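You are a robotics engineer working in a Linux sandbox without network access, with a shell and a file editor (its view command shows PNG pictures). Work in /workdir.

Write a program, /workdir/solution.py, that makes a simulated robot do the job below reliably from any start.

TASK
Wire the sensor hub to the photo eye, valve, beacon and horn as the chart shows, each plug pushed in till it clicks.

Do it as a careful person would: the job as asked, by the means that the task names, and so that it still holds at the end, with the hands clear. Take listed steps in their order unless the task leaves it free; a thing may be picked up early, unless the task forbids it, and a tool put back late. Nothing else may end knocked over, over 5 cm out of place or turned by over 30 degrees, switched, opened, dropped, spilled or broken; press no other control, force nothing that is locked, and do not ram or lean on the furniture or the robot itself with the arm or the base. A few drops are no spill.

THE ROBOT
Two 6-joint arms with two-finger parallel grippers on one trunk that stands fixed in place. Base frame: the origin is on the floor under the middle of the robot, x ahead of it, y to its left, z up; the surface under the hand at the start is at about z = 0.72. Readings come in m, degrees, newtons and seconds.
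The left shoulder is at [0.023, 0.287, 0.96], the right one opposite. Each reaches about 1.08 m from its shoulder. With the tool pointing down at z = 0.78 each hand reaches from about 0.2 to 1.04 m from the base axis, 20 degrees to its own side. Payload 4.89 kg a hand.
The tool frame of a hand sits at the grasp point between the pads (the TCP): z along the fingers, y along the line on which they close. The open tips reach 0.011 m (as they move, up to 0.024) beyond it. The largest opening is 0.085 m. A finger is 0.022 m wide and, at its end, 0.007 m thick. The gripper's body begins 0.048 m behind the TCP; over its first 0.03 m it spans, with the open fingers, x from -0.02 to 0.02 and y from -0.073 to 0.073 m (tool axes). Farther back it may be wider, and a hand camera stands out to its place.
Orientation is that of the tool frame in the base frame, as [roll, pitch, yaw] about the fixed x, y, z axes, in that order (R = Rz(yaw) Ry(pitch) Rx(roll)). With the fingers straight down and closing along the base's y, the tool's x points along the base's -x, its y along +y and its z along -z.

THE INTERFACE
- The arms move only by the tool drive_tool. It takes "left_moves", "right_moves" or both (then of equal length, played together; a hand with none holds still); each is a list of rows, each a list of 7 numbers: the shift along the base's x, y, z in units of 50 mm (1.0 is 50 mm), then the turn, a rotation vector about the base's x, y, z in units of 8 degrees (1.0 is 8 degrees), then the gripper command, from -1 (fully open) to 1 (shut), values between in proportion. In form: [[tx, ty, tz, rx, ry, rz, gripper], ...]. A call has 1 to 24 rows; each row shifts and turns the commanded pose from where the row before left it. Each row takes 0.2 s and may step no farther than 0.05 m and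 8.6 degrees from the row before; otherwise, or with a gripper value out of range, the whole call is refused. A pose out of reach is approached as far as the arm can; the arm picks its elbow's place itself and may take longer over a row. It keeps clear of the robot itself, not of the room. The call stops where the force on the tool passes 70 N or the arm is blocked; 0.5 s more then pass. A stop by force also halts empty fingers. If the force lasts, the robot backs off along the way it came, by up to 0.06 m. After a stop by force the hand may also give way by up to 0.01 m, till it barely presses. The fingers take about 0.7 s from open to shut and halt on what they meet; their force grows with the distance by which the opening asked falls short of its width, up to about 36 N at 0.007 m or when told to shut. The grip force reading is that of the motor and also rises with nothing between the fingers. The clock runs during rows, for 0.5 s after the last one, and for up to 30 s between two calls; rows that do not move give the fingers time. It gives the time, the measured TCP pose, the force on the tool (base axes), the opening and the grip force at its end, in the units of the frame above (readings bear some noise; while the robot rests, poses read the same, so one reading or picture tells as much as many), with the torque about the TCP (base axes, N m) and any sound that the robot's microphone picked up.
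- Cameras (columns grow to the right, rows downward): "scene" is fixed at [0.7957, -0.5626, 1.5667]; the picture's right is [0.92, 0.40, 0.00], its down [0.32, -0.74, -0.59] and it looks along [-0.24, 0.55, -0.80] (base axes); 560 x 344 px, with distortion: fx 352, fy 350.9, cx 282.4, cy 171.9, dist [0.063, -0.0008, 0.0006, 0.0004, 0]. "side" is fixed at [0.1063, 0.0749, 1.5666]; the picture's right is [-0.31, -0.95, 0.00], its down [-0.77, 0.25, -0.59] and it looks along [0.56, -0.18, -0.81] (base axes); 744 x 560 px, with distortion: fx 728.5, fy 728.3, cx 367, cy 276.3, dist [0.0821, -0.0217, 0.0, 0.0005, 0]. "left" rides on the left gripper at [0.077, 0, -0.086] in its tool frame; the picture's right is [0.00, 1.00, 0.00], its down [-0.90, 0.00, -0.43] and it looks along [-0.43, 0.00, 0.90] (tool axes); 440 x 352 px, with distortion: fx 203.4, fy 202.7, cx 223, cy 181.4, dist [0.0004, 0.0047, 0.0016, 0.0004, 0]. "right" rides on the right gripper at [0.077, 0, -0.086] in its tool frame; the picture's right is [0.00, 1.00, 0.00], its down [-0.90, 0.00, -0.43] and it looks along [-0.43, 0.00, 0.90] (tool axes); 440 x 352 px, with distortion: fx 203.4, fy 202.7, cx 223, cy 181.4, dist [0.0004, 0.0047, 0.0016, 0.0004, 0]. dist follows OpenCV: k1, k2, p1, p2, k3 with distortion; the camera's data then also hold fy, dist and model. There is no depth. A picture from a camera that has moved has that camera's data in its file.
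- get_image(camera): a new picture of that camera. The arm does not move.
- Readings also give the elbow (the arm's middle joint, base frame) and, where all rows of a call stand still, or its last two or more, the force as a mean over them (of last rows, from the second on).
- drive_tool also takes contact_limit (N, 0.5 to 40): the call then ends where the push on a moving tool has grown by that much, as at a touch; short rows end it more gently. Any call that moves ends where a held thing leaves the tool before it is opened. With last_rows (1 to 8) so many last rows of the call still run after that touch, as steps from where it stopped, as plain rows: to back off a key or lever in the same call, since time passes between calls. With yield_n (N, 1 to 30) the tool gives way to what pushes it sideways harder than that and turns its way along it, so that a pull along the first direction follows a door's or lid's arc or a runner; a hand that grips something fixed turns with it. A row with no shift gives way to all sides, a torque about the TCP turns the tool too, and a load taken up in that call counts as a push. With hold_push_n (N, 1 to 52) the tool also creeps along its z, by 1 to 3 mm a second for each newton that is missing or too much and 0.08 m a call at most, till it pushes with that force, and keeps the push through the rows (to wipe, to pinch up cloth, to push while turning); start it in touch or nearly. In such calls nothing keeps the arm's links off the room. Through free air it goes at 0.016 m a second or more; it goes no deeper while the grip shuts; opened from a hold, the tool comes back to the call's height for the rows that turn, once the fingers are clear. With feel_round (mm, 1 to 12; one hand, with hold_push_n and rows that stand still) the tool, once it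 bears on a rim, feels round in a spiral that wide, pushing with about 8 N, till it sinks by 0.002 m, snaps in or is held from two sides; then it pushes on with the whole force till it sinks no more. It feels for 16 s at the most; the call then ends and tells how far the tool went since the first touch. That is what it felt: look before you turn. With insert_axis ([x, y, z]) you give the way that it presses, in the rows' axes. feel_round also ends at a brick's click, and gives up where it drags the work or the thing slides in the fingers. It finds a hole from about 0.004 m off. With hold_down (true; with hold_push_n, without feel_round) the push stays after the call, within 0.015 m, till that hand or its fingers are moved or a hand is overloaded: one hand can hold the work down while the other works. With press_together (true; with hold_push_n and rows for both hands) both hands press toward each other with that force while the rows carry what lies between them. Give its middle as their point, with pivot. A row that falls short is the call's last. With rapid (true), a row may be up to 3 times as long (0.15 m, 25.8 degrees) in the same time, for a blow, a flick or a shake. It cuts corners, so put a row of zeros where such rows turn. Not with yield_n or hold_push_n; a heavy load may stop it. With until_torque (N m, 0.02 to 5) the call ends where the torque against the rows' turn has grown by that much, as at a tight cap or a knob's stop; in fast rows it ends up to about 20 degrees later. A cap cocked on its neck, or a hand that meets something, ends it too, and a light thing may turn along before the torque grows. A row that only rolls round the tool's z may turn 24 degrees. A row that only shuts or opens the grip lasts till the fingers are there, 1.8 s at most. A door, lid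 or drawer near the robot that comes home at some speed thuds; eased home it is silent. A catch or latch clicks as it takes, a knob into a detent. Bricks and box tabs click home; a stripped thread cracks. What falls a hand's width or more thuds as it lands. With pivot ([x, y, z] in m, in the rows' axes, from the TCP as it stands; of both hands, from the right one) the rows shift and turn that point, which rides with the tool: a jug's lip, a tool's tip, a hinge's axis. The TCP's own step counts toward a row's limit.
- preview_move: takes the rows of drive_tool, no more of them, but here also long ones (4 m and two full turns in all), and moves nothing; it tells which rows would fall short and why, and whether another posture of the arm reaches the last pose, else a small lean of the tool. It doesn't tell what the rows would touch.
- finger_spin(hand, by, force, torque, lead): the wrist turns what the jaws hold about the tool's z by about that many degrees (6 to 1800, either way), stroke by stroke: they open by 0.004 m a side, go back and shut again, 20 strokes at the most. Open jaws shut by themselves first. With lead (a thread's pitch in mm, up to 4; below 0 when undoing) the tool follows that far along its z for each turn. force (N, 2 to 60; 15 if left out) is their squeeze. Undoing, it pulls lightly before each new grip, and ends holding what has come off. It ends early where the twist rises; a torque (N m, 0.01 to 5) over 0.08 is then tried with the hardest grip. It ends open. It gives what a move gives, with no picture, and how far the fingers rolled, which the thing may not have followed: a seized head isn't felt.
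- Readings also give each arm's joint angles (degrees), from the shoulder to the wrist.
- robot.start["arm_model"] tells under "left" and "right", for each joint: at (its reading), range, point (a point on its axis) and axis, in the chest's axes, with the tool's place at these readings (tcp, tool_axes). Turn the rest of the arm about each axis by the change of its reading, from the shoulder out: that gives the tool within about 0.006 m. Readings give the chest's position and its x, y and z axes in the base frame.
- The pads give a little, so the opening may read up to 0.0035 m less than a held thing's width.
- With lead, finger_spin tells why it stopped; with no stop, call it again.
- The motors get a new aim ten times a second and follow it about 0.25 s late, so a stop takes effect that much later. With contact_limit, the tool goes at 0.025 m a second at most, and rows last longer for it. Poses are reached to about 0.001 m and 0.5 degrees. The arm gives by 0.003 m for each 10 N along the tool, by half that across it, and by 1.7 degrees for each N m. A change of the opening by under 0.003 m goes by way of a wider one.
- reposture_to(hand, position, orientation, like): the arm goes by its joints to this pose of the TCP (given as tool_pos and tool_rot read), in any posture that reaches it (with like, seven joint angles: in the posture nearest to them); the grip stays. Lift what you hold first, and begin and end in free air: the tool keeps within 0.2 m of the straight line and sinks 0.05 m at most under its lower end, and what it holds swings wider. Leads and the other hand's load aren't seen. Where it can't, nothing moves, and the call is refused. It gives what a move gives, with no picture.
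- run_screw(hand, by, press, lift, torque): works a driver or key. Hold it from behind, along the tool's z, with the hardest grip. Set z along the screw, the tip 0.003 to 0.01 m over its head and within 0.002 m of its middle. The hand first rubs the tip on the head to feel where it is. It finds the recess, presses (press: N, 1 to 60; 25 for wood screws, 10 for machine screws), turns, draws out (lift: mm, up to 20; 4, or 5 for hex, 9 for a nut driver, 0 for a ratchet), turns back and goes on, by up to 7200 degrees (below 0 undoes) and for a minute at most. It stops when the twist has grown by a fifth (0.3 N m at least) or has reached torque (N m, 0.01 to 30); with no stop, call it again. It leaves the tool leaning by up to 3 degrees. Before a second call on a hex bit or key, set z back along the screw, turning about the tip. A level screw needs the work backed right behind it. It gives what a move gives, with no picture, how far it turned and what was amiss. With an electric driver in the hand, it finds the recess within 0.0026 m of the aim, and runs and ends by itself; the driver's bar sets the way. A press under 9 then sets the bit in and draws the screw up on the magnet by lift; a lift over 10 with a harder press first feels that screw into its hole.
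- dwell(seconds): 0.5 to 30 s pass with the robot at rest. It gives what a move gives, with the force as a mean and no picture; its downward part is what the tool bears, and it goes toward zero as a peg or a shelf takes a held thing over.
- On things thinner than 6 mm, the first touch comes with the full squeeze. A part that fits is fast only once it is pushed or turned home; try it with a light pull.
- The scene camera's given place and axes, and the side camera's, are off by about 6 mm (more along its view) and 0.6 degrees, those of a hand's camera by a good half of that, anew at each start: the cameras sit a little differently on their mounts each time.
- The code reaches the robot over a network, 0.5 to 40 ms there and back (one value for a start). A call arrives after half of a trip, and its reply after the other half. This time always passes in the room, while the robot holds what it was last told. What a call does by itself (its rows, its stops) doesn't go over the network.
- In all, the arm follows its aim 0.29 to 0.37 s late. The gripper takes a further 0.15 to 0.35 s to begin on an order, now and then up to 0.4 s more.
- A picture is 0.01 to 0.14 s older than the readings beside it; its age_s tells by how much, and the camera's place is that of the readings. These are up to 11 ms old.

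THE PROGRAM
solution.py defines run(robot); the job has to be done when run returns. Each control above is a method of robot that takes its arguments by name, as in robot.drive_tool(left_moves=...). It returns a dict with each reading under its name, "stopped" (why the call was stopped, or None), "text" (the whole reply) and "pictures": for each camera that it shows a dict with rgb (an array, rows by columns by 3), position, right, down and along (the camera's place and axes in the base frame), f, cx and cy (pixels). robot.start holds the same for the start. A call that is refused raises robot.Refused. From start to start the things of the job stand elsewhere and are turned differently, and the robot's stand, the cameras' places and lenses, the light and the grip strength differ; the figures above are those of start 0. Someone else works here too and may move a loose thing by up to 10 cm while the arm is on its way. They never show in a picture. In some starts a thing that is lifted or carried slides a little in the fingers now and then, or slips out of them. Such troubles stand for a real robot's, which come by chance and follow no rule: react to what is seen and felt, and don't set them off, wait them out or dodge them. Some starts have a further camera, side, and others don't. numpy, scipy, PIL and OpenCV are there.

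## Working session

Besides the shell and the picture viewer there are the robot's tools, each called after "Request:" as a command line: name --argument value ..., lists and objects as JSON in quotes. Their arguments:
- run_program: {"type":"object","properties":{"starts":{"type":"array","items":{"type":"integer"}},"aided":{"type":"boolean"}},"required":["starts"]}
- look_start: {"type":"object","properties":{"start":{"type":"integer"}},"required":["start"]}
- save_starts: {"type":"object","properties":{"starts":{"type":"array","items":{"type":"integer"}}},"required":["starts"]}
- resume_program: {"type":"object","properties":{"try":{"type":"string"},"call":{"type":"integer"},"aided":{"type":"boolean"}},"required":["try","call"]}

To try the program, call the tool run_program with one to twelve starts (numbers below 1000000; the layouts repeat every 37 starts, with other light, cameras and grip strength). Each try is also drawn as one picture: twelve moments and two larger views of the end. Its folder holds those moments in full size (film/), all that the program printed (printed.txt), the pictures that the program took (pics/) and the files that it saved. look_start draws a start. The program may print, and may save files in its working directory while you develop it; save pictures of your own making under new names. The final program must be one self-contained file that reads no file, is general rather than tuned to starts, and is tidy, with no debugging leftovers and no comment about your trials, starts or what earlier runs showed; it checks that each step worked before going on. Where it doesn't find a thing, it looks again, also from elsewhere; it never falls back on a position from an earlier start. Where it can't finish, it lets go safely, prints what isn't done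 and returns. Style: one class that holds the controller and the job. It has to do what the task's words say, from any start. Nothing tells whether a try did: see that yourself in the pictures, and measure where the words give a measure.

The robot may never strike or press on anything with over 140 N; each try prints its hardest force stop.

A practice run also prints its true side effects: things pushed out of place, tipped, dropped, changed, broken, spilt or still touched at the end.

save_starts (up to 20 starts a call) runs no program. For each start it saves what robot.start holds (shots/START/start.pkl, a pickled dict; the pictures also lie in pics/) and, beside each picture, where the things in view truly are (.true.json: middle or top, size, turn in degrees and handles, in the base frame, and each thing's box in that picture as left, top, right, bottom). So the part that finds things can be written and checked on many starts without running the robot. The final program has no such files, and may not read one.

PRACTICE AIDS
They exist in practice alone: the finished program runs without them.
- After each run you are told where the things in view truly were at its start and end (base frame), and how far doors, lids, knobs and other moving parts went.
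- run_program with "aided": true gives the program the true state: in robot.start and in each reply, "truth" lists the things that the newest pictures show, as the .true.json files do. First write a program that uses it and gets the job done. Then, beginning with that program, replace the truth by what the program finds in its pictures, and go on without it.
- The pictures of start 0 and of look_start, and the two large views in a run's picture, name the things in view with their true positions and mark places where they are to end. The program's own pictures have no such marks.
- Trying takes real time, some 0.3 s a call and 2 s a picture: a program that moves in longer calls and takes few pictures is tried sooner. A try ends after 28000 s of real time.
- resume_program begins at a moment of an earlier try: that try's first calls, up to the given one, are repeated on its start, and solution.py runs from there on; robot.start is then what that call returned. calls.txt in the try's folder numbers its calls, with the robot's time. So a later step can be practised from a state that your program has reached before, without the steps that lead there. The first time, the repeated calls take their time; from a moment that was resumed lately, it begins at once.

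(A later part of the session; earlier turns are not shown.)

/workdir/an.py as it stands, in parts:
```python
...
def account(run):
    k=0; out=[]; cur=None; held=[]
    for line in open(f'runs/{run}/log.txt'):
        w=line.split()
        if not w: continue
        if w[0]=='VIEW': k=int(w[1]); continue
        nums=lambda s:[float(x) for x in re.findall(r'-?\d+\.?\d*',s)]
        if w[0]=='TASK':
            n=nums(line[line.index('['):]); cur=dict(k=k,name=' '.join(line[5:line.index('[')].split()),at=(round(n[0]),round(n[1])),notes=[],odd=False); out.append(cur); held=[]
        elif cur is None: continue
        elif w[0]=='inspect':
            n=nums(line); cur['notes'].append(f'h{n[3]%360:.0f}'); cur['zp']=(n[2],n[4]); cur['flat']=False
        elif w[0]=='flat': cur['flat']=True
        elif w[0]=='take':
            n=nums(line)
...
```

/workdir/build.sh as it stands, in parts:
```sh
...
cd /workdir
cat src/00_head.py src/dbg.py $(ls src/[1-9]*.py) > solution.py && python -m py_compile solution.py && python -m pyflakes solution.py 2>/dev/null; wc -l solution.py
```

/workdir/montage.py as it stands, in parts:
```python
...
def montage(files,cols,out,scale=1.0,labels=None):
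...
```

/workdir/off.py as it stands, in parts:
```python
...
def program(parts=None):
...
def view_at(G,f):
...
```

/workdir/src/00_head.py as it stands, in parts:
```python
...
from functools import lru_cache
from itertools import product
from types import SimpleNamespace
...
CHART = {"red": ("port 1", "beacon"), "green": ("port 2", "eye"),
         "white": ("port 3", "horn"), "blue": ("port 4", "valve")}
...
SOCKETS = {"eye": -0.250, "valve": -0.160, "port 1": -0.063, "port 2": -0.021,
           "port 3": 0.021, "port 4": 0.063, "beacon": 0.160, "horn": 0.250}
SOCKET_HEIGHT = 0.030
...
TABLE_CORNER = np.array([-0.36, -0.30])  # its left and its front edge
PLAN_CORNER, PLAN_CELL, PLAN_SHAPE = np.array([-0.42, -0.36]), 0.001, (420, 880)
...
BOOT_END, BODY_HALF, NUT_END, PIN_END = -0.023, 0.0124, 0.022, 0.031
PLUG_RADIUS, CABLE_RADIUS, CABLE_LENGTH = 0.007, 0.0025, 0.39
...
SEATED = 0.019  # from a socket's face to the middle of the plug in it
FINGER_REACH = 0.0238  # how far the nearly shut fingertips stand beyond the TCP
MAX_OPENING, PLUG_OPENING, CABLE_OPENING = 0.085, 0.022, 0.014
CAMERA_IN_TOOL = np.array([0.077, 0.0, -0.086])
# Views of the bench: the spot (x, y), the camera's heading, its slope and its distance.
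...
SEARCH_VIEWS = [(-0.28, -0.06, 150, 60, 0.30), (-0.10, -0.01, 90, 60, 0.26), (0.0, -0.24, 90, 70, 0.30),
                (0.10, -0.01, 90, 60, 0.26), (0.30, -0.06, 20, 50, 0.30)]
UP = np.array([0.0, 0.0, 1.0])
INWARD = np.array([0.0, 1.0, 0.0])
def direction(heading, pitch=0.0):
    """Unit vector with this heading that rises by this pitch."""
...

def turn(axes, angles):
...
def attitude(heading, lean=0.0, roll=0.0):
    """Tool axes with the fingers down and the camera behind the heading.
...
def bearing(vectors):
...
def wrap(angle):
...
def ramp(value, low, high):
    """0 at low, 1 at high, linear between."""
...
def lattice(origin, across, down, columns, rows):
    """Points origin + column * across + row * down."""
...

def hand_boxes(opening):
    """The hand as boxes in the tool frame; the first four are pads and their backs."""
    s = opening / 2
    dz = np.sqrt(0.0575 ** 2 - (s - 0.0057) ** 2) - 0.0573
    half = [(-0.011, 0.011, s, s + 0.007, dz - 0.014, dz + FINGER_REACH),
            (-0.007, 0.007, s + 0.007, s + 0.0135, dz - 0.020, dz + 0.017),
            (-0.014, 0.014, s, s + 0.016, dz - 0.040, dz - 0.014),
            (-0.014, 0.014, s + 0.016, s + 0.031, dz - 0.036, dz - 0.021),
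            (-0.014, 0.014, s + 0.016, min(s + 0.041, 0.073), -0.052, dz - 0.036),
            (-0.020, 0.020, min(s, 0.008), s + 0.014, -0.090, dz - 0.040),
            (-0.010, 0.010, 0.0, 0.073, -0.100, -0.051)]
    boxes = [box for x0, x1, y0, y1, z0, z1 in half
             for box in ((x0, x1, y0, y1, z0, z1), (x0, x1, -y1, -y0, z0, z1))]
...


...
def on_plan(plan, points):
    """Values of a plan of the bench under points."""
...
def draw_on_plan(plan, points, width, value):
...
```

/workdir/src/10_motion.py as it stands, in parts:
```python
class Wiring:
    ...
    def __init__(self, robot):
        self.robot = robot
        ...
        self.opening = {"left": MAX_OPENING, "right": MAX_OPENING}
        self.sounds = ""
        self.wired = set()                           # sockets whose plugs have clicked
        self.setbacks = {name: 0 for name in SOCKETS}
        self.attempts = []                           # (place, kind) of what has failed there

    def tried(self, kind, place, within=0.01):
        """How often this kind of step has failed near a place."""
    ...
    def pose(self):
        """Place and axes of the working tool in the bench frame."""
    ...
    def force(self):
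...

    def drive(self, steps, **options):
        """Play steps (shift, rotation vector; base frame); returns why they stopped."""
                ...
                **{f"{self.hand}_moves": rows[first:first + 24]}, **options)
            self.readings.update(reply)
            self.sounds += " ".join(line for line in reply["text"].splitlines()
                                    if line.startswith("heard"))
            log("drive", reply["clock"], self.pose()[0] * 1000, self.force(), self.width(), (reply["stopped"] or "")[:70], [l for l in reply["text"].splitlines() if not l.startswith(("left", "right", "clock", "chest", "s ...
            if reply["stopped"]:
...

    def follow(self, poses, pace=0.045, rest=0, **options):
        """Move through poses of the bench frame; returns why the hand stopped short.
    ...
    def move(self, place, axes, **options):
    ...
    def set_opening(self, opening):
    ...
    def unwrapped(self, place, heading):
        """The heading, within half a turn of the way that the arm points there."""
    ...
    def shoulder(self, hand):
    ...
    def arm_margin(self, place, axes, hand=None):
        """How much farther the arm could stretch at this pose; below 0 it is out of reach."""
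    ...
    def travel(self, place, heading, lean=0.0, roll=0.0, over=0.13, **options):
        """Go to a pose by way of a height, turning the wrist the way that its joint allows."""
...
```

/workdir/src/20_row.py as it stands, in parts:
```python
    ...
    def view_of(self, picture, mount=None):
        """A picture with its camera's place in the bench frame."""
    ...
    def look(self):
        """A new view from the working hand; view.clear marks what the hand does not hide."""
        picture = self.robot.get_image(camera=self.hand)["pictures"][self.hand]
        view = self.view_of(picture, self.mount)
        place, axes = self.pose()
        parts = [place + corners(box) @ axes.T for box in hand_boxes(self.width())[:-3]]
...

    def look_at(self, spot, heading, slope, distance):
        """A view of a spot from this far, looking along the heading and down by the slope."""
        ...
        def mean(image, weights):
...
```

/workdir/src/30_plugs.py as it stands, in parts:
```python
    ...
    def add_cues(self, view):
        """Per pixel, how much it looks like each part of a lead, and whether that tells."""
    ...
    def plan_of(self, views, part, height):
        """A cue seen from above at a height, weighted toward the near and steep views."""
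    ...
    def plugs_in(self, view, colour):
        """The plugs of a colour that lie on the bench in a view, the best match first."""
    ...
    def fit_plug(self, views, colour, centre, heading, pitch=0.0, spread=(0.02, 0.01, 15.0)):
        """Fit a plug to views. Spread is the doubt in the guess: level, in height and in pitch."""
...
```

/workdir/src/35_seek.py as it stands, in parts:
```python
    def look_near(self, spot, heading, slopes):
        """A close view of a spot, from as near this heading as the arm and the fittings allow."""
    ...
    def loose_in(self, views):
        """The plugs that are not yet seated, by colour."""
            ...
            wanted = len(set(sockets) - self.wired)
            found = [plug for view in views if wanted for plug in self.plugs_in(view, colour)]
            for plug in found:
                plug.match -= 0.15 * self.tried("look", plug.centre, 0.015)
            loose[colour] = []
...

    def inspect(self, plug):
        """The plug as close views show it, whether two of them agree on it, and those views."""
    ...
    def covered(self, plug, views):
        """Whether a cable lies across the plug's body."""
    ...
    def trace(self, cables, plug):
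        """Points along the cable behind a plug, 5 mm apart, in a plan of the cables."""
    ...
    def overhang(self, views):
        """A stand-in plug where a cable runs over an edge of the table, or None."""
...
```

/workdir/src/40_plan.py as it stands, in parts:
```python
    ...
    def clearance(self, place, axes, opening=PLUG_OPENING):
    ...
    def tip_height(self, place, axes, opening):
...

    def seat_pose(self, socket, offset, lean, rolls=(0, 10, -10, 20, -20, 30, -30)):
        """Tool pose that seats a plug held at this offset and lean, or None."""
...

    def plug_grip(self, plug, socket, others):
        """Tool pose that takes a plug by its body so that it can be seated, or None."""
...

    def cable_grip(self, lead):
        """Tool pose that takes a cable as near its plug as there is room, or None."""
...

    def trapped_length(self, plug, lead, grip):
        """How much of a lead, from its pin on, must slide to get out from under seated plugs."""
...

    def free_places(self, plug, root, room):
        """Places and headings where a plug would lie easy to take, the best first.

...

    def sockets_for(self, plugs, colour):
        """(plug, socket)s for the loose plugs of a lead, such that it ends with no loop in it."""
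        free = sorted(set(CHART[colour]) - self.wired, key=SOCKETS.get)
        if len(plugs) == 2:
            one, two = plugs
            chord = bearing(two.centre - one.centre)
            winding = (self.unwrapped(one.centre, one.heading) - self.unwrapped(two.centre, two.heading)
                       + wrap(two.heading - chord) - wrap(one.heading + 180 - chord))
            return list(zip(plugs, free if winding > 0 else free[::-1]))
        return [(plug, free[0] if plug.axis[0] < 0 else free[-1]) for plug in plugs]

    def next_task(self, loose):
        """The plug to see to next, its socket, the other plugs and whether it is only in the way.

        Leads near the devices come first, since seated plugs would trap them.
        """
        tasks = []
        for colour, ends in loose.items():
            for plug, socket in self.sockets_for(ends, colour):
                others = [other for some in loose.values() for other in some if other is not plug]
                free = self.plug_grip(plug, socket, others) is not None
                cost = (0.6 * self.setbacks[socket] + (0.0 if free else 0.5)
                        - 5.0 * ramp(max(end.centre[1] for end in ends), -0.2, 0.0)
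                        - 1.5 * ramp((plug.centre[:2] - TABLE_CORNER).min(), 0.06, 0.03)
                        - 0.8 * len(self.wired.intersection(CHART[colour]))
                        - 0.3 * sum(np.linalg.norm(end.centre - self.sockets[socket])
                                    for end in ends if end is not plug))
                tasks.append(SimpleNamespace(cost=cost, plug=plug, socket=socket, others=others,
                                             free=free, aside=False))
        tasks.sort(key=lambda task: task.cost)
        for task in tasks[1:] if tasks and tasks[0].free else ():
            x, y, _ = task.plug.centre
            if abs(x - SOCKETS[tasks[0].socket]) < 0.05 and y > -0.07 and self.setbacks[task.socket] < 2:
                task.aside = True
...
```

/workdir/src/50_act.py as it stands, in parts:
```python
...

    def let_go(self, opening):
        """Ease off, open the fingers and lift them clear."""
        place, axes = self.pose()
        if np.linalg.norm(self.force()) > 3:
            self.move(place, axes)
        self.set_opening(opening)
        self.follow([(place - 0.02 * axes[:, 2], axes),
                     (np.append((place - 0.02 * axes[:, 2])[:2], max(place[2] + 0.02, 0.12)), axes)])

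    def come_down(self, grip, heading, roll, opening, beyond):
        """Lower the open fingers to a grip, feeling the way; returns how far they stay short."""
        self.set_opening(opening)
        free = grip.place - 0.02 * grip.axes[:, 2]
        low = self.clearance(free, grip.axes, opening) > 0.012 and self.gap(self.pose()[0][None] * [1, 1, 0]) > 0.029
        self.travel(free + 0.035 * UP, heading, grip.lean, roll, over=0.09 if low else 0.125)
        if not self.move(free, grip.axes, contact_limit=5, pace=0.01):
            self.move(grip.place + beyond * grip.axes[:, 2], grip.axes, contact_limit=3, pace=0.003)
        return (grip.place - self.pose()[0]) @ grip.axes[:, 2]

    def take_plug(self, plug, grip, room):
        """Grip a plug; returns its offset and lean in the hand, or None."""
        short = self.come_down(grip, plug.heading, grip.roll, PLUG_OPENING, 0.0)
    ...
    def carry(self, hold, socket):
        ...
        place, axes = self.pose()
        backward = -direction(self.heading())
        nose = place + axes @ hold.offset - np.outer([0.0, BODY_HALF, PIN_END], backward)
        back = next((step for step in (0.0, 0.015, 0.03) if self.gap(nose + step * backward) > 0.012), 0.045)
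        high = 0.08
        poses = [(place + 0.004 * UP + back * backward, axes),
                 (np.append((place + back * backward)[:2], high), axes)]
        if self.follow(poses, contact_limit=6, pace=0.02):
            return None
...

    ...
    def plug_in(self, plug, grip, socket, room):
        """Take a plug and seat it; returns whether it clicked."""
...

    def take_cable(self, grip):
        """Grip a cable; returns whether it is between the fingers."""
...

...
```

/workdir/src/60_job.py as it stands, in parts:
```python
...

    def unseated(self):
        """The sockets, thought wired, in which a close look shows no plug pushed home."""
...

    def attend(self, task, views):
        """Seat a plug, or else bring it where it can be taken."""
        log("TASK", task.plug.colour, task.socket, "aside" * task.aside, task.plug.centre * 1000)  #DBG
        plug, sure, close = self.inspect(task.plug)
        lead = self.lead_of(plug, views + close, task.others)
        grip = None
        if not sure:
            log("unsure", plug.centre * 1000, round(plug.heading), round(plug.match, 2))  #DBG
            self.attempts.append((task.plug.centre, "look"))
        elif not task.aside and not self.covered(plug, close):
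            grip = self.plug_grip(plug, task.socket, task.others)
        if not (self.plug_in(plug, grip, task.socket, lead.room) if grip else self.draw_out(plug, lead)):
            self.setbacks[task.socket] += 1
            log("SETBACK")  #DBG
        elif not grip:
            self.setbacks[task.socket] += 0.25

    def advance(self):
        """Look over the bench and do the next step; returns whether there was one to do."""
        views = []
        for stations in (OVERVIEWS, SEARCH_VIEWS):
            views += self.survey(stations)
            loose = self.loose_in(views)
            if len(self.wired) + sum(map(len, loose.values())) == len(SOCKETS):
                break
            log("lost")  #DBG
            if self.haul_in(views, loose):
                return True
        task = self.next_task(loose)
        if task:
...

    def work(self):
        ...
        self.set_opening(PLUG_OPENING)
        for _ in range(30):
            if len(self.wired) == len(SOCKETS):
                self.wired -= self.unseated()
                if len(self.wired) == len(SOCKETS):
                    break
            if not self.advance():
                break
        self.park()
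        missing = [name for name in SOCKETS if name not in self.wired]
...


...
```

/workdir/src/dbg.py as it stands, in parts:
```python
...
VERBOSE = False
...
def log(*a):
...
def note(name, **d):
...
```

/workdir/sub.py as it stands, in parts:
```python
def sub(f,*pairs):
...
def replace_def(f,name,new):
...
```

View /tmp/a.png

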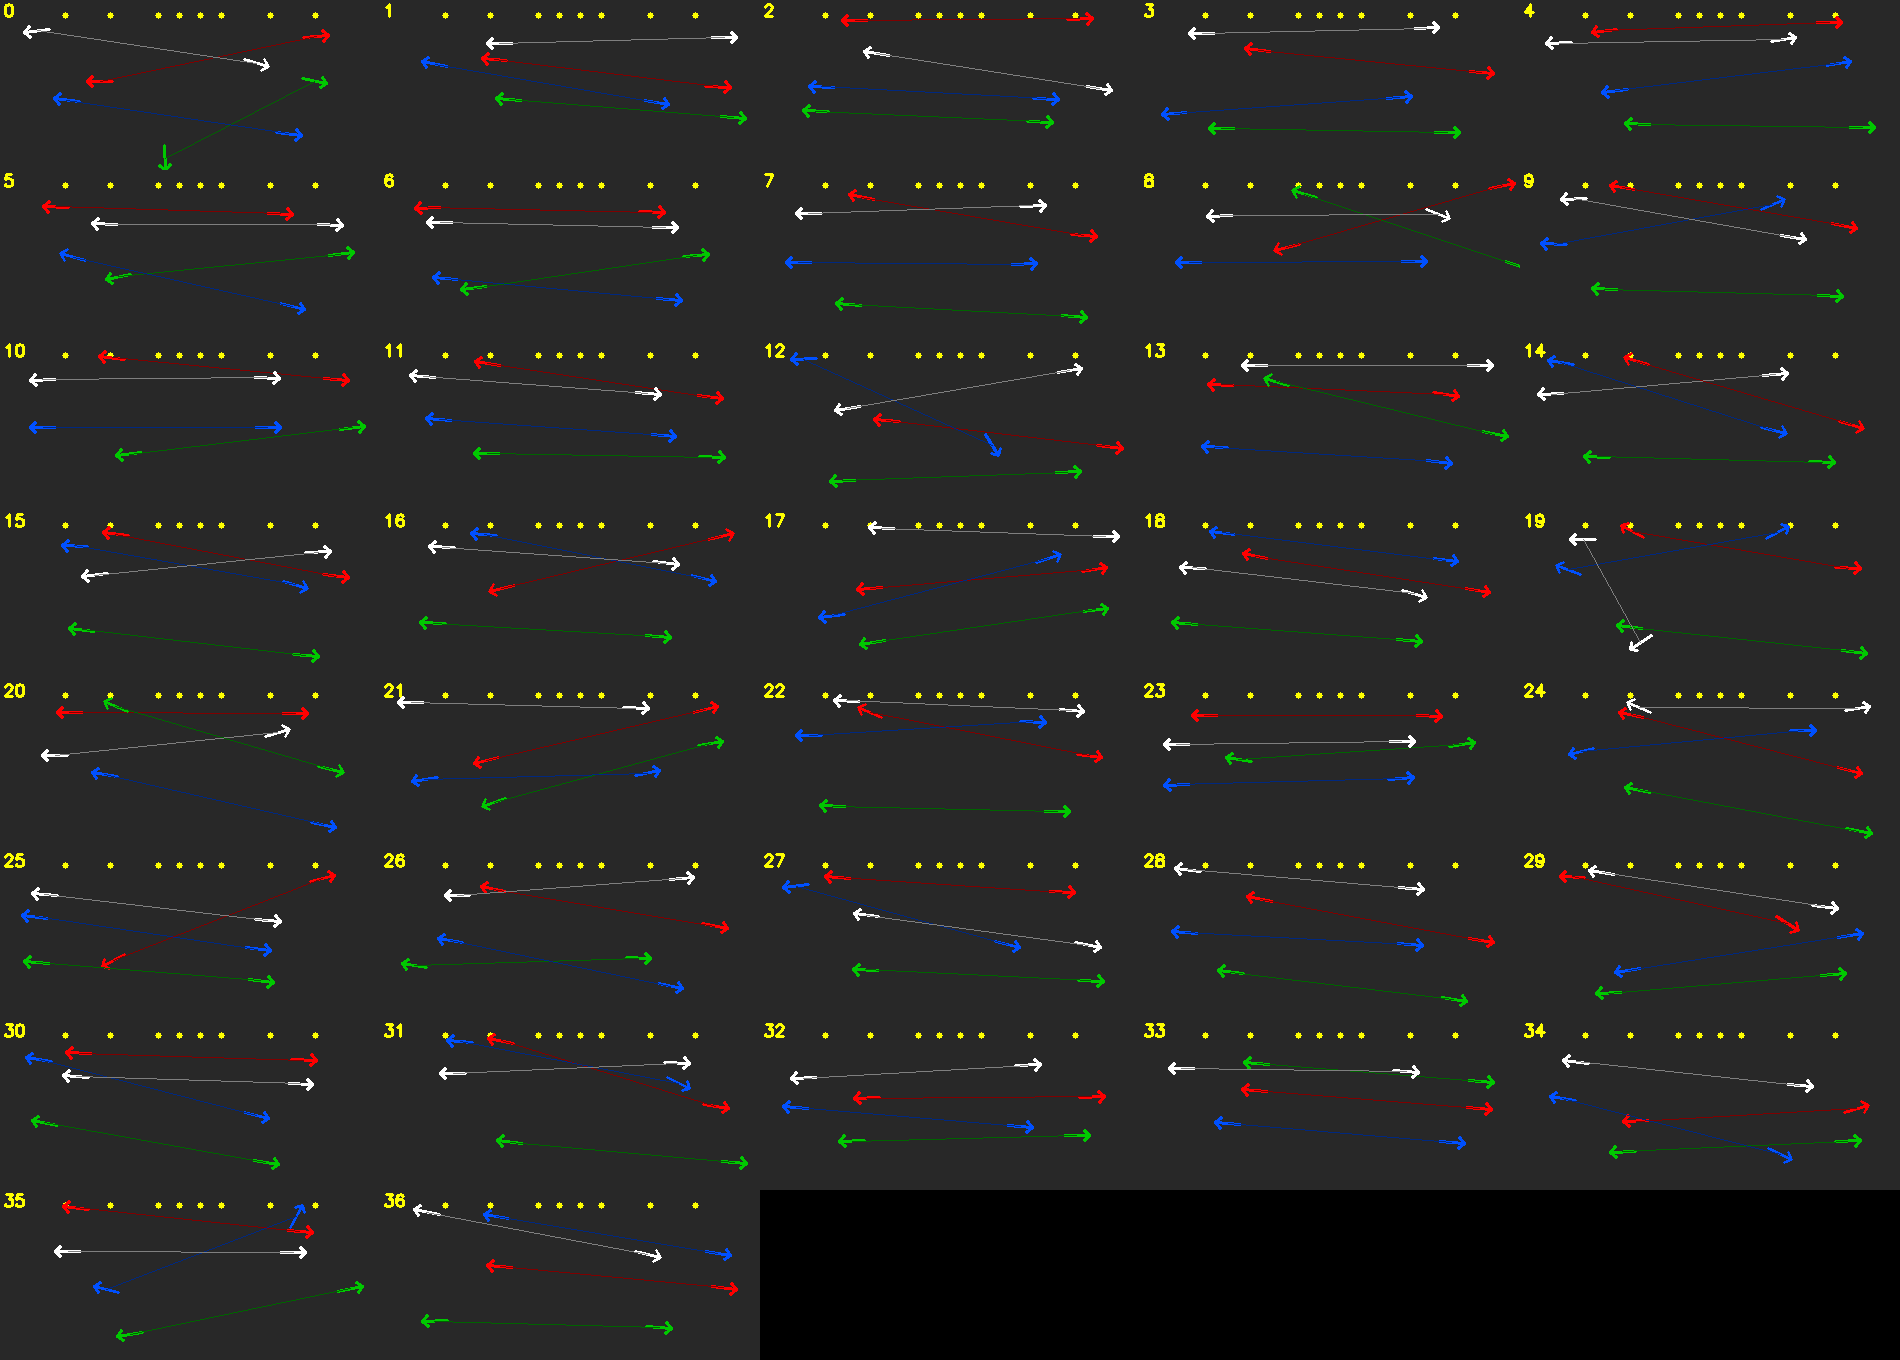

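```bash
cd /workdir && cp -r src /workdir/src_012 && python - <<'E'
from sub import *
sub('00_head.py',
('''CAMERA_IN_TOOL =''','''# Where a plug can be held to shift it (body, nut, pin, boot): how far behind its middle, and the opening.
PLUG_HOLDS = [(0.0, PLUG_OPENING), (-0.0245, 0.020), (-0.0355, 0.012), (0.027, 0.018)]
CAMERA_IN_TOOL ='''))
sub('10_motion.py',
('''        self.sounds = ""
''','''        self.sounds = ""
        self.popped = False                          # a plug was heard to leave its socket
'''),
('''            self.readings.update(reply)
            self.sounds += " ".join(line for line in reply["text"].splitlines()
                                    if line.startswith("heard"))
''','''            self.readings.update(reply)
            self.listen(reply)
'''),
('''    def drive(self, steps''','''    def listen(self, reply):
        heard = " ".join(line for line in reply["text"].splitlines() if line.startswith("heard"))
        self.sounds += heard
        self.popped |= "pop" in heard

    def drive(self, steps'''))
sub('20_row.py',
('''        picture = self.robot.get_image(camera=self.hand)["pictures"][self.hand]
        view = self.view_of(picture, self.mount)
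''','''        reply = self.robot.get_image(camera=self.hand)
        self.listen(reply)
        log("LOOKHEARD", reply["text"]) if "heard" in reply["text"] else 0  #DBG
        view = self.view_of(reply["pictures"][self.hand], self.mount)
'''))
sub('35_seek.py',
('''            found = [plug for view in views if wanted for plug in self.plugs_in(view, colour)]
''','''            found = [plug for view in views if wanted for plug in self.plugs_in(view, colour)
                     if (plug.centre[:2] - TABLE_CORNER).min() > -0.03]
'''))
replace_def('35_seek.py','lead_of','''
    def neighbours(self, plug, views, others):
        """The other loose plugs; those near this one as close views show them."""
        near = [other for some in self.loose_in(views).values() for other in some
                if np.linalg.norm(other.centre - plug.centre) < 0.09
                and (other.colour != plug.colour or np.linalg.norm(other.centre - plug.centre) > 0.03)]
        near = [self.fit_plug(views, other.colour, other.centre, other.heading, spread=(0.02, 0.002, 3.0))
                for other in near]
        near = [other for other in near if other.match > 0.25]
        return near + [other for other in others if not any(
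            seen.colour == other.colour and np.linalg.norm(seen.centre - other.centre) < 0.03 for seen in near)]

    def room_among(self, plugs, taken=0):
        """A plan of the distance to the nearest plug, or to what else is taken."""
        taken = np.zeros(PLAN_SHAPE, np.uint8) + taken
        for plug, (ends, width) in product(plugs, (((-0.019, 0), 0.009), ((-0.006, 0.016), 0.014),
                                                   ((0, 0.029), 0.005))):
            draw_on_plan(taken, plug.centre + np.outer(ends, plug.axis), width, 1)
        return np.minimum(cv2.distanceTransform(1 - taken, cv2.DIST_L2, 5) * PLAN_CELL, 0.1)

    def lead_of(self, plug, views, others):
        """The cable behind a plug: its path, and plans of all cables and of the room beside it."""
        cables = self.plan_of(views, "cable", 0.003)
        path = self.trace(cables, plug)
        taken = (cables > 0.4).astype(np.uint8)
        draw_on_plan(taken, path, 0.009, 0)
        taken = cv2.morphologyEx(taken, cv2.MORPH_OPEN, np.ones((2, 2), np.uint8))
        return SimpleNamespace(path=path, cables=cables, room=self.room_among(others, taken),
                               plug_room=self.room_among(others))
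''')
replace_def('40_plan.py','cable_grip','''
    def plug_holds(self, plug, lead, doubt):
        """The places on a plug where it could be held, each with what speaks against it."""
        across = np.cross(UP, plug.axis)
        holds = []
        for (lever, opening), aside in product(PLUG_HOLDS, (0, 0.0015, -0.0015)):
            spot = plug.centre - lever * plug.axis + aside * across
            reach = (opening / 2 + 0.0035) * across
            pads = lattice(spot - 0.009 * plug.axis - reach, reach, 0.003 * plug.axis, 3, 7)
            cost = (doubt + 0.1 * abs(lever) + abs(aside) + 0.1 * self.tried("hold", spot, 0.008)
                    + 0.3 * ramp(on_plan(lead.plug_room, pads[:, ::2]).min(), 0.006, 0.001)
                    + 0.08 * ramp(on_plan(lead.room, pads[:, ::2]).min(), 0.0055, 0.001)
                    + 0.08 * ramp(on_plan(lead.room, pads[:, 1]).min(), 0.003, 0.0))
            holds.append(SimpleNamespace(cost=cost, spot=spot, along=plug.heading, lever=lever,
                                         opening=opening, on_plug=True))
        return holds

    def cable_holds(self, lead):
        """The places on a cable where it could be held, each with what speaks against it."""
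        holds = []
        for index in np.arange(3, len(lead.path) - 3, 0.25):
            first = int(index)
            spot = lead.path[first] + (index - first) * (lead.path[first + 1] - lead.path[first])
            stretch = lead.path[first - 2:first + 3]
            cost = (0.005 * index + 0.15 * ramp(on_plan(lead.room, stretch).min(), 0.016, 0.004)
                    + 0.1 * self.tried("hold", spot, 0.012))
            if on_plan(lead.cables, stretch).mean() > 0.3:
                holds.append(SimpleNamespace(cost=cost, spot=spot, along=bearing(stretch[0] - stretch[-1]),
                                             lever=0.005 * index - BOOT_END, opening=CABLE_OPENING,
                                             on_plug=False))
        return holds

    def grips_for(self, holds):
        """The best tool poses that reach any of these holds, in order."""
        options = [(hold.cost + 0.001 * (lean + abs(skew)), hold, hold.along + flip + skew, lean)
                   for hold in holds for flip, lean in product((0, 180), (0, 8, 15))
                   for skew in ((0, 8, -8) if hold.on_plug else (0, 8, -8, 16, -16, 26, -26))]
        grips = []
        for cost, hold, heading, lean in sorted(options, key=lambda option: option[0]):
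            if any(cost > grip.cost + 0.03 for grip in grips):
                break
            axes = attitude(heading, lean)
            place = hold.spot - (FINGER_REACH - 0.005) * axes[:, 2]
            place[2] += max(0.001 * hold.on_plug - self.tip_height(place, axes, hold.opening), 0)
            if min(self.arm_margin(place, axes), self.arm_margin(place + 0.1 * UP, axes)) > 0.008:
                gap = self.clearance(place, axes, hold.opening)
                if gap > 0.002:
                    grips.append(SimpleNamespace(**{**vars(hold), "cost": cost + 0.08 * ramp(gap, 0.006, 0.002)},
                                                 place=place, axes=axes, heading=heading, lean=lean))
        return sorted(grips, key=lambda grip: grip.cost)
''')
replace_def('40_plan.py','free_places','''
    def free_places(self, plug, lead, laid):
        """Places and headings where a plug would lie easy to take, the best first.

        The far end of the traced cable is to stay where it is, and the plug
        is to point a way from which the wrist can turn it to its socket.
        """
        places = lattice([-0.28, -0.24, PLUG_RADIUS], [0.01, 0, 0], [0, 0.01, 0], 55, 15).reshape(-1, 3)
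        away = (places - lead.path[-1]) * [1, 1, 0]
        length, headings = np.linalg.norm(away, axis=1), laid + wrap(bearing(away) - laid)
        spines = places[:, None] + direction(headings, 0 * headings).T[:, None] * np.linspace(
            -0.04, 0.035, 6)[:, None]
        shift = np.linalg.norm(places - plug.centre, axis=1)
        slack = np.linalg.norm(plug.centre - lead.path[-1]) - length
        twist = headings - bearing(places - self.shoulder(self.hand))
        cost = (shift + 0.2 * ramp(on_plan(lead.room, spines), 0.028, 0.0).mean(axis=1)
                + 0.1 * ramp(on_plan(lead.room, spines).min(axis=1), 0.022, 0.005)
                + 0.3 * ramp(shift, 0.035, 0.0) + 0.4 * np.maximum(slack - 0.02, 0)
                + 2 * np.maximum(-slack, 0) + 0.001 * abs(headings - laid)
                + 0.6 * ramp(abs(twist), 130, 150) + 10 * ramp(length, 0.08, 0.04))
        for name in self.wired.intersection(CHART[plug.colour]):
            span = np.linalg.norm(places - self.sockets[name] + 0.07 * INWARD, axis=1)
            cost += 10 * np.maximum(span - CABLE_LENGTH + 0.03, 0)
        for i in np.argsort(cost)[:400]:
            axes = attitude(headings[i], 15)
            place = places[i] - 0.018 * axes[:, 2]
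            if (abs(wrap(twist[i])) < 150 and self.arm_margin(place, axes) > 0.02
                    and self.clearance(place, axes) > 0.012):
                yield places[i], headings[i]

    def shift_plan(self, plug, grips, places):
        """A grip and how it brings the plug to one of the places, or None."""
        for (centre, heading), grip in product(places, grips[:12]):
            swing = wrap(heading - grip.along)
            axes = turn("z", swing) @ grip.axes
            spot = centre * [1, 1, grip.on_plug] - grip.lever * direction(heading)
            goal = spot + turn("z", swing) @ (grip.place - grip.spot)
            stroke = 0.4 * grip.lever * direction(heading) * (not grip.on_plug)
            turned = self.unwrapped(goal, grip.heading + swing) - self.unwrapped(grip.place, grip.heading)
            if (abs(turned - swing) < 1 and self.arm_margin(goal + stroke + 0.1 * UP, axes) > 0.005
                    and min(self.clearance(goal + step, axes, grip.opening) for step in (0, stroke)) > 0.004):
                log("draw_out", grip.spot * 1000, round(grip.heading), grip.lean, round(grip.lever * 1000), "to", centre * 1000, round(heading))  #DBG
                return SimpleNamespace(grip=grip, swing=swing, goal=goal, axes=axes, stroke=stroke)
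        return None
''')
replace_def('40_plan.py','sockets_for','''
    def sockets_for(self, plugs, colour):
        """(plug, socket, laid heading)s for the loose plugs of a lead.

        The lead's left end goes to the left socket. The laid heading is
        unwrapped so that turning the plug from it to 90 leaves no loop.
        """
        def awkward(left, right):
            chord = bearing(right.centre - left.centre)
            return abs(chord) + 0.3 * (abs(wrap(chord - left.heading - 180) - 90)
                                       + abs(wrap(right.heading - chord) - 90))

        sockets = sorted(CHART[colour], key=SOCKETS.get)
        if len(plugs) == 2:
            ends = min(plugs, plugs[::-1], key=lambda ends: awkward(*ends))
        elif plugs:
            on_left = sockets[1] in self.wired or (sockets[0] not in self.wired and plugs[0].axis[0] < 0)
            ends = [plugs[0], None] if on_left else [None, plugs[0]]
        else:
            return []
        left, right = (self.sockets[name] if end is None else end.centre for end, name in zip(ends, sockets))
        chord = bearing(right - left)
        return [(end, name, straight + wrap(end.heading - straight))
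                for end, name, straight in zip(ends, sockets, (chord + 180, chord)) if end is not None]

    def loops(self, plug, socket, laid):
        """Whether the wrist would have to turn a plug the wrong way round to its socket."""
        return (abs(self.unwrapped(plug.centre, plug.heading) - laid) > 180
                and self.tried("turn", self.sockets[socket]) < 2)
''')
sub('40_plan.py',
('for plug, socket in self.sockets_for','for plug, socket, laid in self.sockets_for'),
('free = self.plug_grip(plug, socket, others) is not None','free = not self.loops(plug, socket, laid) and self.plug_grip(plug, socket, others) is not None'),
('''socket=socket, others=others,
                                             free=free, aside=False''','''socket=socket, laid=laid,
                                             others=others, free=free, aside=False'''),
('self.setbacks[task.socket] < 2','self.setbacks[task.socket] < 4'),
('''    def seat_pose(self''','''    def retreat(self, centre, heading):
        """How far back a plug must go before its nose can rise clear of the fittings."""
        nose = centre + np.outer([0.0, BODY_HALF, PIN_END], direction(heading))
        return next((step for step in (0.0, 0.015, 0.03)
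                     if self.gap(nose - step * direction(heading)) > 0.012), 0.045)

    def seat_pose(self'''))
replace_def('50_act.py','let_go','''
    def let_go(self, opening):
        """Ease off, open the fingers and lift them clear, giving way to what hangs on them."""
        place, axes = self.pose()
        if np.linalg.norm(self.force()) > 3:
            self.move(place, axes)
        self.set_opening(opening)
        for wider in (0.012, 0.024, 0.036, 0.012):
            clear = place - 0.02 * axes[:, 2]
            if not self.follow([(clear, axes), (np.append(clear[:2], max(clear[2], 0.12)), axes)],
                               contact_limit=3, pace=0.02):
                break
            pull = self.force()
            log("HOOKED", self.pose()[0] * 1000, pull)  #DBG
            place = self.pose()[0] + 0.01 * pull / max(np.linalg.norm(pull), 0.1)
            self.move(place, axes, contact_limit=3, pace=0.005)
            place = self.pose()[0]
            if self.clearance(place, axes, opening + wider) > 0.002:
                self.set_opening(opening + wider)
        self.set_opening(opening)
''')
sub('50_act.py',
('''        backward = -direction(self.heading())
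        nose = place + axes @ hold.offset - np.outer([0.0, BODY_HALF, PIN_END], backward)
        back = next((step for step in (0.0, 0.015, 0.03) if self.gap(nose + step * backward) > 0.012), 0.045)
        high = 0.08
        poses = [(place + 0.004 * UP + back * backward, axes),
                 (np.append((place + back * backward)[:2], high), axes)]
''','''        back = place - self.retreat(place + axes @ hold.offset, self.heading()) * direction(self.heading())
        high = 0.08
        poses = [(back + 0.004 * UP, axes), (np.append(back[:2], high), axes)]
'''))
s=open('src/50_act.py').read()
s=s[:s.index('    def take_cable')]+'''    def press_again(self, socket, crept):
        """Take a plug that has crept out of its socket by this much, and push it home."""
        self.wired.discard(socket)
        seat = self.seat_pose(socket, (FINGER_REACH - 0.006) * UP, 8)
        if seat:
            grip = SimpleNamespace(place=seat.place - crept * INWARD, axes=seat.axes, lean=8)
            if self.come_down(grip, 90, seat.roll, PLUG_OPENING, 0.0) < 0.005:
                self.set_opening(0.0)
                self.move(seat.place + 0.009 * INWARD, seat.axes, contact_limit=20, pace=0.002)
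            log("pressed", socket, (self.pose()[0] - seat.place) * 1000, self.width())  #DBG
            self.let_go(PLUG_OPENING)
        self.wired.add(socket)

    def take_hold(self, grip):
        """Grip a lead to shift it; returns whether it is between the fingers."""
        if self.come_down(grip, grip.heading, 0, grip.opening, 0.0 if grip.on_plug else 0.0015) < 0.0055:
            self.set_opening(0.0)
        if 0.002 < self.width() < grip.opening - 0.0055:
            log("  hold", self.width(), self.pose()[0] * 1000) if VERBOSE else 0  #DBG
            return True
        log("  hold width", self.width(), self.pose()[0] * 1000)  #DBG
        self.attempts.append((grip.spot, "hold"))
        self.let_go(grip.opening)
        return False

    def lay_down(self, grip, goal=None):
        """Set the held lead down at a pose, or else where the hand is, and let go."""
        place, axes = goal or self.pose()
        low = place - (self.tip_height(place, axes, grip.opening) - 0.004) * UP
        self.move(low, axes, contact_limit=4, pace=0.01)
        self.let_go(grip.opening)

    def free_stroke(self, grip, heading, length):
        """How far the hand can go from a grip along a heading, just over the table."""
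        for stroke in np.arange(0.005, length + 0.005, 0.005):
            place = grip.place + 0.006 * UP + stroke * direction(heading)
            if (self.clearance(place, grip.axes, grip.opening) < 0.0025
                    or self.arm_margin(place, grip.axes) < 0.005):
                return stroke - 0.005
        return length

    def slide_out(self, grip, length):
        """Pull a lead back along the table, so that its plug passes under the seated ones."""
        strokes = [(self.free_stroke(grip, grip.along + 180 + swing, length), swing) for swing in range(-80, 81, 10)]
        stroke, swing = max(strokes, key=lambda way: way[0] * (1 - abs(way[1]) / 200
                                                               - 0.3 * direction(grip.along + 180 + way[1])[1]))
        log("slide_out", grip.spot * 1000, round(grip.lever * 1000), round(length * 1000), round(stroke * 1000), swing)  #DBG
        if not self.take_hold(grip):
            return False
        place = self.pose()[0] + 0.006 * UP
        stopped = self.follow([(place, grip.axes), (place + stroke * direction(grip.along + 180 + swing), grip.axes)],
                              contact_limit=5, pace=0.01)
        self.lay_down(grip)
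        if stopped or stroke < 0.02:
            self.attempts.append((grip.spot, "hold"))
        return not stopped

    def draw_out(self, plug, lead, laid, sure):
        """Shift a plug that can't be seated from where it lies into the open."""
        self.attempts.append((plug.centre, "draw"))
        grips = self.grips_for(self.plug_holds(plug, lead, 0.0 if sure else 0.06) + self.cable_holds(lead))
        if not grips:
            log("no hold")  #DBG
            return False
        note("draw", cables=lead.cables, path=lead.path, grip=grips[0], room=lead.room)  #DBG
        trapped = self.trapped_length(plug, lead, grips[0])
        plan = None if trapped else self.shift_plan(plug, grips, islice(self.free_places(plug, lead, laid), 40))
        if plan is None:
            return self.slide_out(grips[0], max(trapped + 0.03, 0.06))
        grip = plan.grip
        note("draw", cables=lead.cables, path=lead.path, grip=grip, room=lead.room, goal=plan.goal)  #DBG
        if not self.take_hold(grip):
            return False
        place = self.pose()[0] + 0.006 * UP
        retreat = self.retreat(plug.centre, plug.heading) if grip.on_plug else 0.05
        back = place - self.free_stroke(grip, grip.along + 180, retreat) * direction(grip.along)
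        high = max(place[2], FINGER_REACH + np.clip(0.02 + 0.5 * grip.lever, 0.045, 0.1))
        start, end = (np.append(point[:2], high) for point in (back, plan.goal + plan.stroke))
        if min(self.clearance(start + part * (end - start), turn("z", part * plan.swing) @ grip.axes, grip.opening)
               for part in np.linspace(0, 1, 12)) < 0.003:
            start[2] = end[2] = high = 0.125
        stopped = (self.follow([(point, grip.axes) for point in (place, back, start)], contact_limit=5, pace=0.02)
                   or self.travel(end, grip.heading + plan.swing, grip.lean, over=high, contact_limit=5))
        if stopped:
            log("shift stopped", self.pose()[0] * 1000, stopped[:90])  #DBG
            self.attempts.append((grip.spot, "hold"))
        self.lay_down(grip, None if stopped else (plan.goal, plan.axes))
        return not stopped

    def haul_in(self, views, loose):
        """Bring a lead that hangs over the table's edge back onto it; returns whether one was seen."""
        end = self.overhang(views)
        if end is None or any(np.linalg.norm(plug.centre - end.centre) < 0.05
                              for plugs in loose.values() for plug in plugs):
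            return False
        views = views + [self.look_near(end.centre - 0.06 * end.axis, end.heading, (68, 58, 48))]
        lead = self.lead_of(self.overhang(views) or end, views, [])
        grips = self.grips_for(self.cable_holds(lead))
        log("haul_in", end.centre * 1000, end.heading, grips and grips[0].spot * 1000)  #DBG
        if not grips or not self.take_hold(grips[0]):
            return bool(grips)
        grip = grips[0]
        places = lattice([-0.22, -0.17, grip.place[2]], [0.02, 0, 0], [0, 0.02, 0], 22, 4).reshape(-1, 3)
        root = lead.path[-1]
        goal = max(places, key=lambda place: min(np.linalg.norm(place - end.centre), 0.24)
                   - abs(np.linalg.norm(place - root) - 0.8 * np.linalg.norm(grip.spot - root)))
        poses = [(np.append((grip.place + part * (goal - grip.place))[:2], high), grip.axes)
                 for part, high in ((0.0, 0.04), (0.25, 0.15), (0.6, 0.15), (1.0, 0.07))]
        self.follow(poses, contact_limit=5, pace=0.02)
        self.lay_down(grip)
        return True

'''
open('src/50_act.py','w').write(s)
sub('00_head.py',('from itertools import product','from itertools import islice, product'))
replace_def('60_job.py','unseated','''
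    def check_seats(self):
        """Look at the wired sockets; returns whether all was well.

        A plug that has left counts as loose again; one that stands proud is pressed home.
        """
        popped, self.popped = self.popped, False
        views = [self.look_at(np.array([x, -SEATED, SOCKET_HEIGHT]), 90, 70, 0.21) for x in (0.2, 0.0, -0.2)]
        for view in views:
            self.add_cues(view)
        crept = {}
        for colour, sockets in CHART.items():
            for socket in self.wired.intersection(sockets):
                centre = self.sockets[socket] - SEATED * INWARD
                view = min(views, key=lambda view: abs(view.position[0] - centre[0]))
                plug = self.fit_plug([view], colour, centre, 90, spread=(0.005, 0.0003, 1))
                log("seated", socket, (plug.centre - centre) * 1000, round(plug.heading), round(plug.match, 2))  #DBG
                x, y, _ = plug.centre - centre
                if plug.match > 0.3 and abs(x) < 0.007 and -0.012 < y < 0.004 and abs(plug.heading - 90) < 20:
                    crept[socket] = -y
        gone = self.wired - set(crept)
        self.wired -= gone
        proud = [socket for socket in crept if crept[socket] > (0.003 if popped and not gone else 0.005)
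                 and not self.tried("press", self.sockets[socket])]
        for socket in proud:
            self.attempts.append((self.sockets[socket], "press"))
            self.press_again(socket, crept[socket])
        return not gone and not proud
''')
replace_def('60_job.py','attend','''
    def attend(self, task, views):
        """Seat a plug, or else bring it where it can be taken."""
        log("TASK", task.plug.colour, task.socket, "aside" * task.aside, task.plug.centre * 1000)  #DBG
        plug, sure, close = self.inspect(task.plug)
        others = self.neighbours(plug, close, task.others)
        lead = self.lead_of(plug, views + close, others)
        laid = task.laid + wrap(plug.heading - task.laid)
        grip = None
        if not sure:
            log("unsure", plug.centre * 1000, round(plug.heading), round(plug.match, 2))  #DBG
            self.attempts.append((task.plug.centre, "look"))
        elif self.loops(plug, task.socket, laid):
            log("loops", round(laid))  #DBG
            self.attempts.append((self.sockets[task.socket], "turn"))
        elif not task.aside and not self.covered(plug, close):
            grip = self.plug_grip(plug, task.socket, others)
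        if not (self.plug_in(plug, grip, task.socket, lead.room) if grip else self.draw_out(plug, lead, laid, sure)):
            self.setbacks[task.socket] += 1
            log("SETBACK")  #DBG
        elif not grip:
            self.setbacks[task.socket] += 0.25
''')
sub('60_job.py',
('''        for _ in range(30):
            if len(self.wired) == len(SOCKETS):
                self.wired -= self.unseated()
                if len(self.wired) == len(SOCKETS):
                    break
            if not self.advance():
                break
''','''        for _ in range(45):
            if self.popped or len(self.wired) == len(SOCKETS):
                if self.check_seats() and len(self.wired) == len(SOCKETS):
                    break
            elif not self.advance():
                break
'''),
('''            if len(self.wired) + sum(map(len, loose.values())) == len(SOCKETS):
                break
            log("lost")  #DBG
            if self.haul_in(views, loose):
                return True
''','''            found = sum(map(len, loose.values()))
            if len(self.wired) + found == len(SOCKETS):
                break
            log("lost")  #DBG
            if self.haul_in(views, loose):
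                return True
            if found and self.searched == self.wired:
                break
            self.searched = set(self.wired) if stations is SEARCH_VIEWS else self.searched
'''))
sub('10_motion.py',('''        self.setbacks =''','''        self.searched = None                         # which were wired at the last wide search
        self.setbacks ='''))
E
./build.sh
```

```text
1414 solution.py
```

```bash
cd /workdir && cat > t_att.py <<'E'
"""replan the tasks that follow these view numbers, offline, and draw the chosen hold in the last close view"""
import sys,re,time
from off import *
from montage import montage
np.set_printoptions(precision=1,suppress=True,linewidth=200)
G=program(); G['log']=lambda *a: print('   ',*a) if a[0] not in('survey','inspect','  flat') else 0
ims=[]
class Done(Exception): pass
for arg in sys.argv[1:]:
    run,k=arg.split(':'); k=int(k); lines=open(f'runs/{run}/log.txt').read().split('\n')
    i=lines.index(f'VIEW {k}'); t=next(l for l in lines[i:] if l.startswith('TASK'))
    def V(n):
        job,v=view_at(G,f'runs/{run}/view{n:03d}.pkl'); job.add_cues(v); return job,v
    j=i; n=0
    while j>0 and not lines[j].startswith(('SETBACK','pushed','TASK','seated','fit','draw_out','slide_out')):
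        n+=lines[j].startswith('VIEW'); j-=1
    job,_=V(k); views=[V(m)[1] for m in range(k-n+1,k+1)]
    loose=job.loose_in(views); w=t.split(); col=w[1]; c=np.array([float(x) for x in re.findall(r'-?\d+\.?\d*',t[t.index('['):])])/1000
    plug,socket,laid=min(job.sockets_for(loose[col],col),key=lambda e:np.linalg.norm(e[0].centre-c))
    task=SimpleNamespace(plug=plug,socket=socket,laid=laid,aside='aside' in t,others=[o for s in loose.values() for o in s if o is not plug])
    seen=[]
    def look_near(*a): seen.append(V(k+len(seen)+1)[1]); return seen[-1]
    job.look_near=look_near
    def show(place,axes,opening):
        v=seen[1]; im=cv2.resize(v.rgb[...,::-1].copy(),None,fx=2,fy=2,interpolation=cv2.INTER_CUBIC)
        for b in G['hand_boxes'](opening)[:2]:
            P=place+G['corners'](b)[[1,3,7,5]]@axes.T; P[:,2]=0.006
            cv2.polylines(im,[(G['project'](v,P)*2+0.5).round().astype(np.int32)],True,(255,255,0),1)
        u=(G['project'](v,np.append(place[:2],0.007))*2).astype(int); x=np.clip(u[0]-200,0,480); y=np.clip(u[1]-180,0,344)
        ims.append(im[y:y+360,x:x+400]); raise Done
    job.take_hold=lambda g:show(g.place,g.axes,g.opening)
    job.take_plug=lambda p,g,r:(print('    direct'),show(g.place,g.axes,0.022))
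    t0=time.time(); print(arg,'laid',round(laid))
    try: job.attend(task,views)
    except Done: pass
    except FileNotFoundError: pass
    print('    %.1fs'%(time.time()-t0))
montage(ims,4,'/tmp/a.png',1.0,sys.argv[1:])
E
python t_att.py 012_start24:{8,16,20,44,48,68,77,86,95,127,191} 012_start19:8
```

```text
Traceback (most recent call last):
  File "/workdir/t_att.py", line 17, in <module>
    job,_=V(k); views=[V(m)[1] for m in range(k-n+1,k+1)]
          ~^^^
  File "/workdir/t_att.py", line 13, in V
    job,v=view_at(G,f'runs/{run}/view{n:03d}.pkl'); job.add_cues(v); return job,v
          ~~~~~~~^^^^^^^^^^^^^^^^^^^^^^^^^^^^^^^^^
  File "/workdir/off.py", line 17, in view_at
    job=job_at(G,f); return job,job.look()
                                ~~~~~~~~^^
  File "prog", line 400, in look
  File "prog", line 258, in listen
KeyError: 'text'
```

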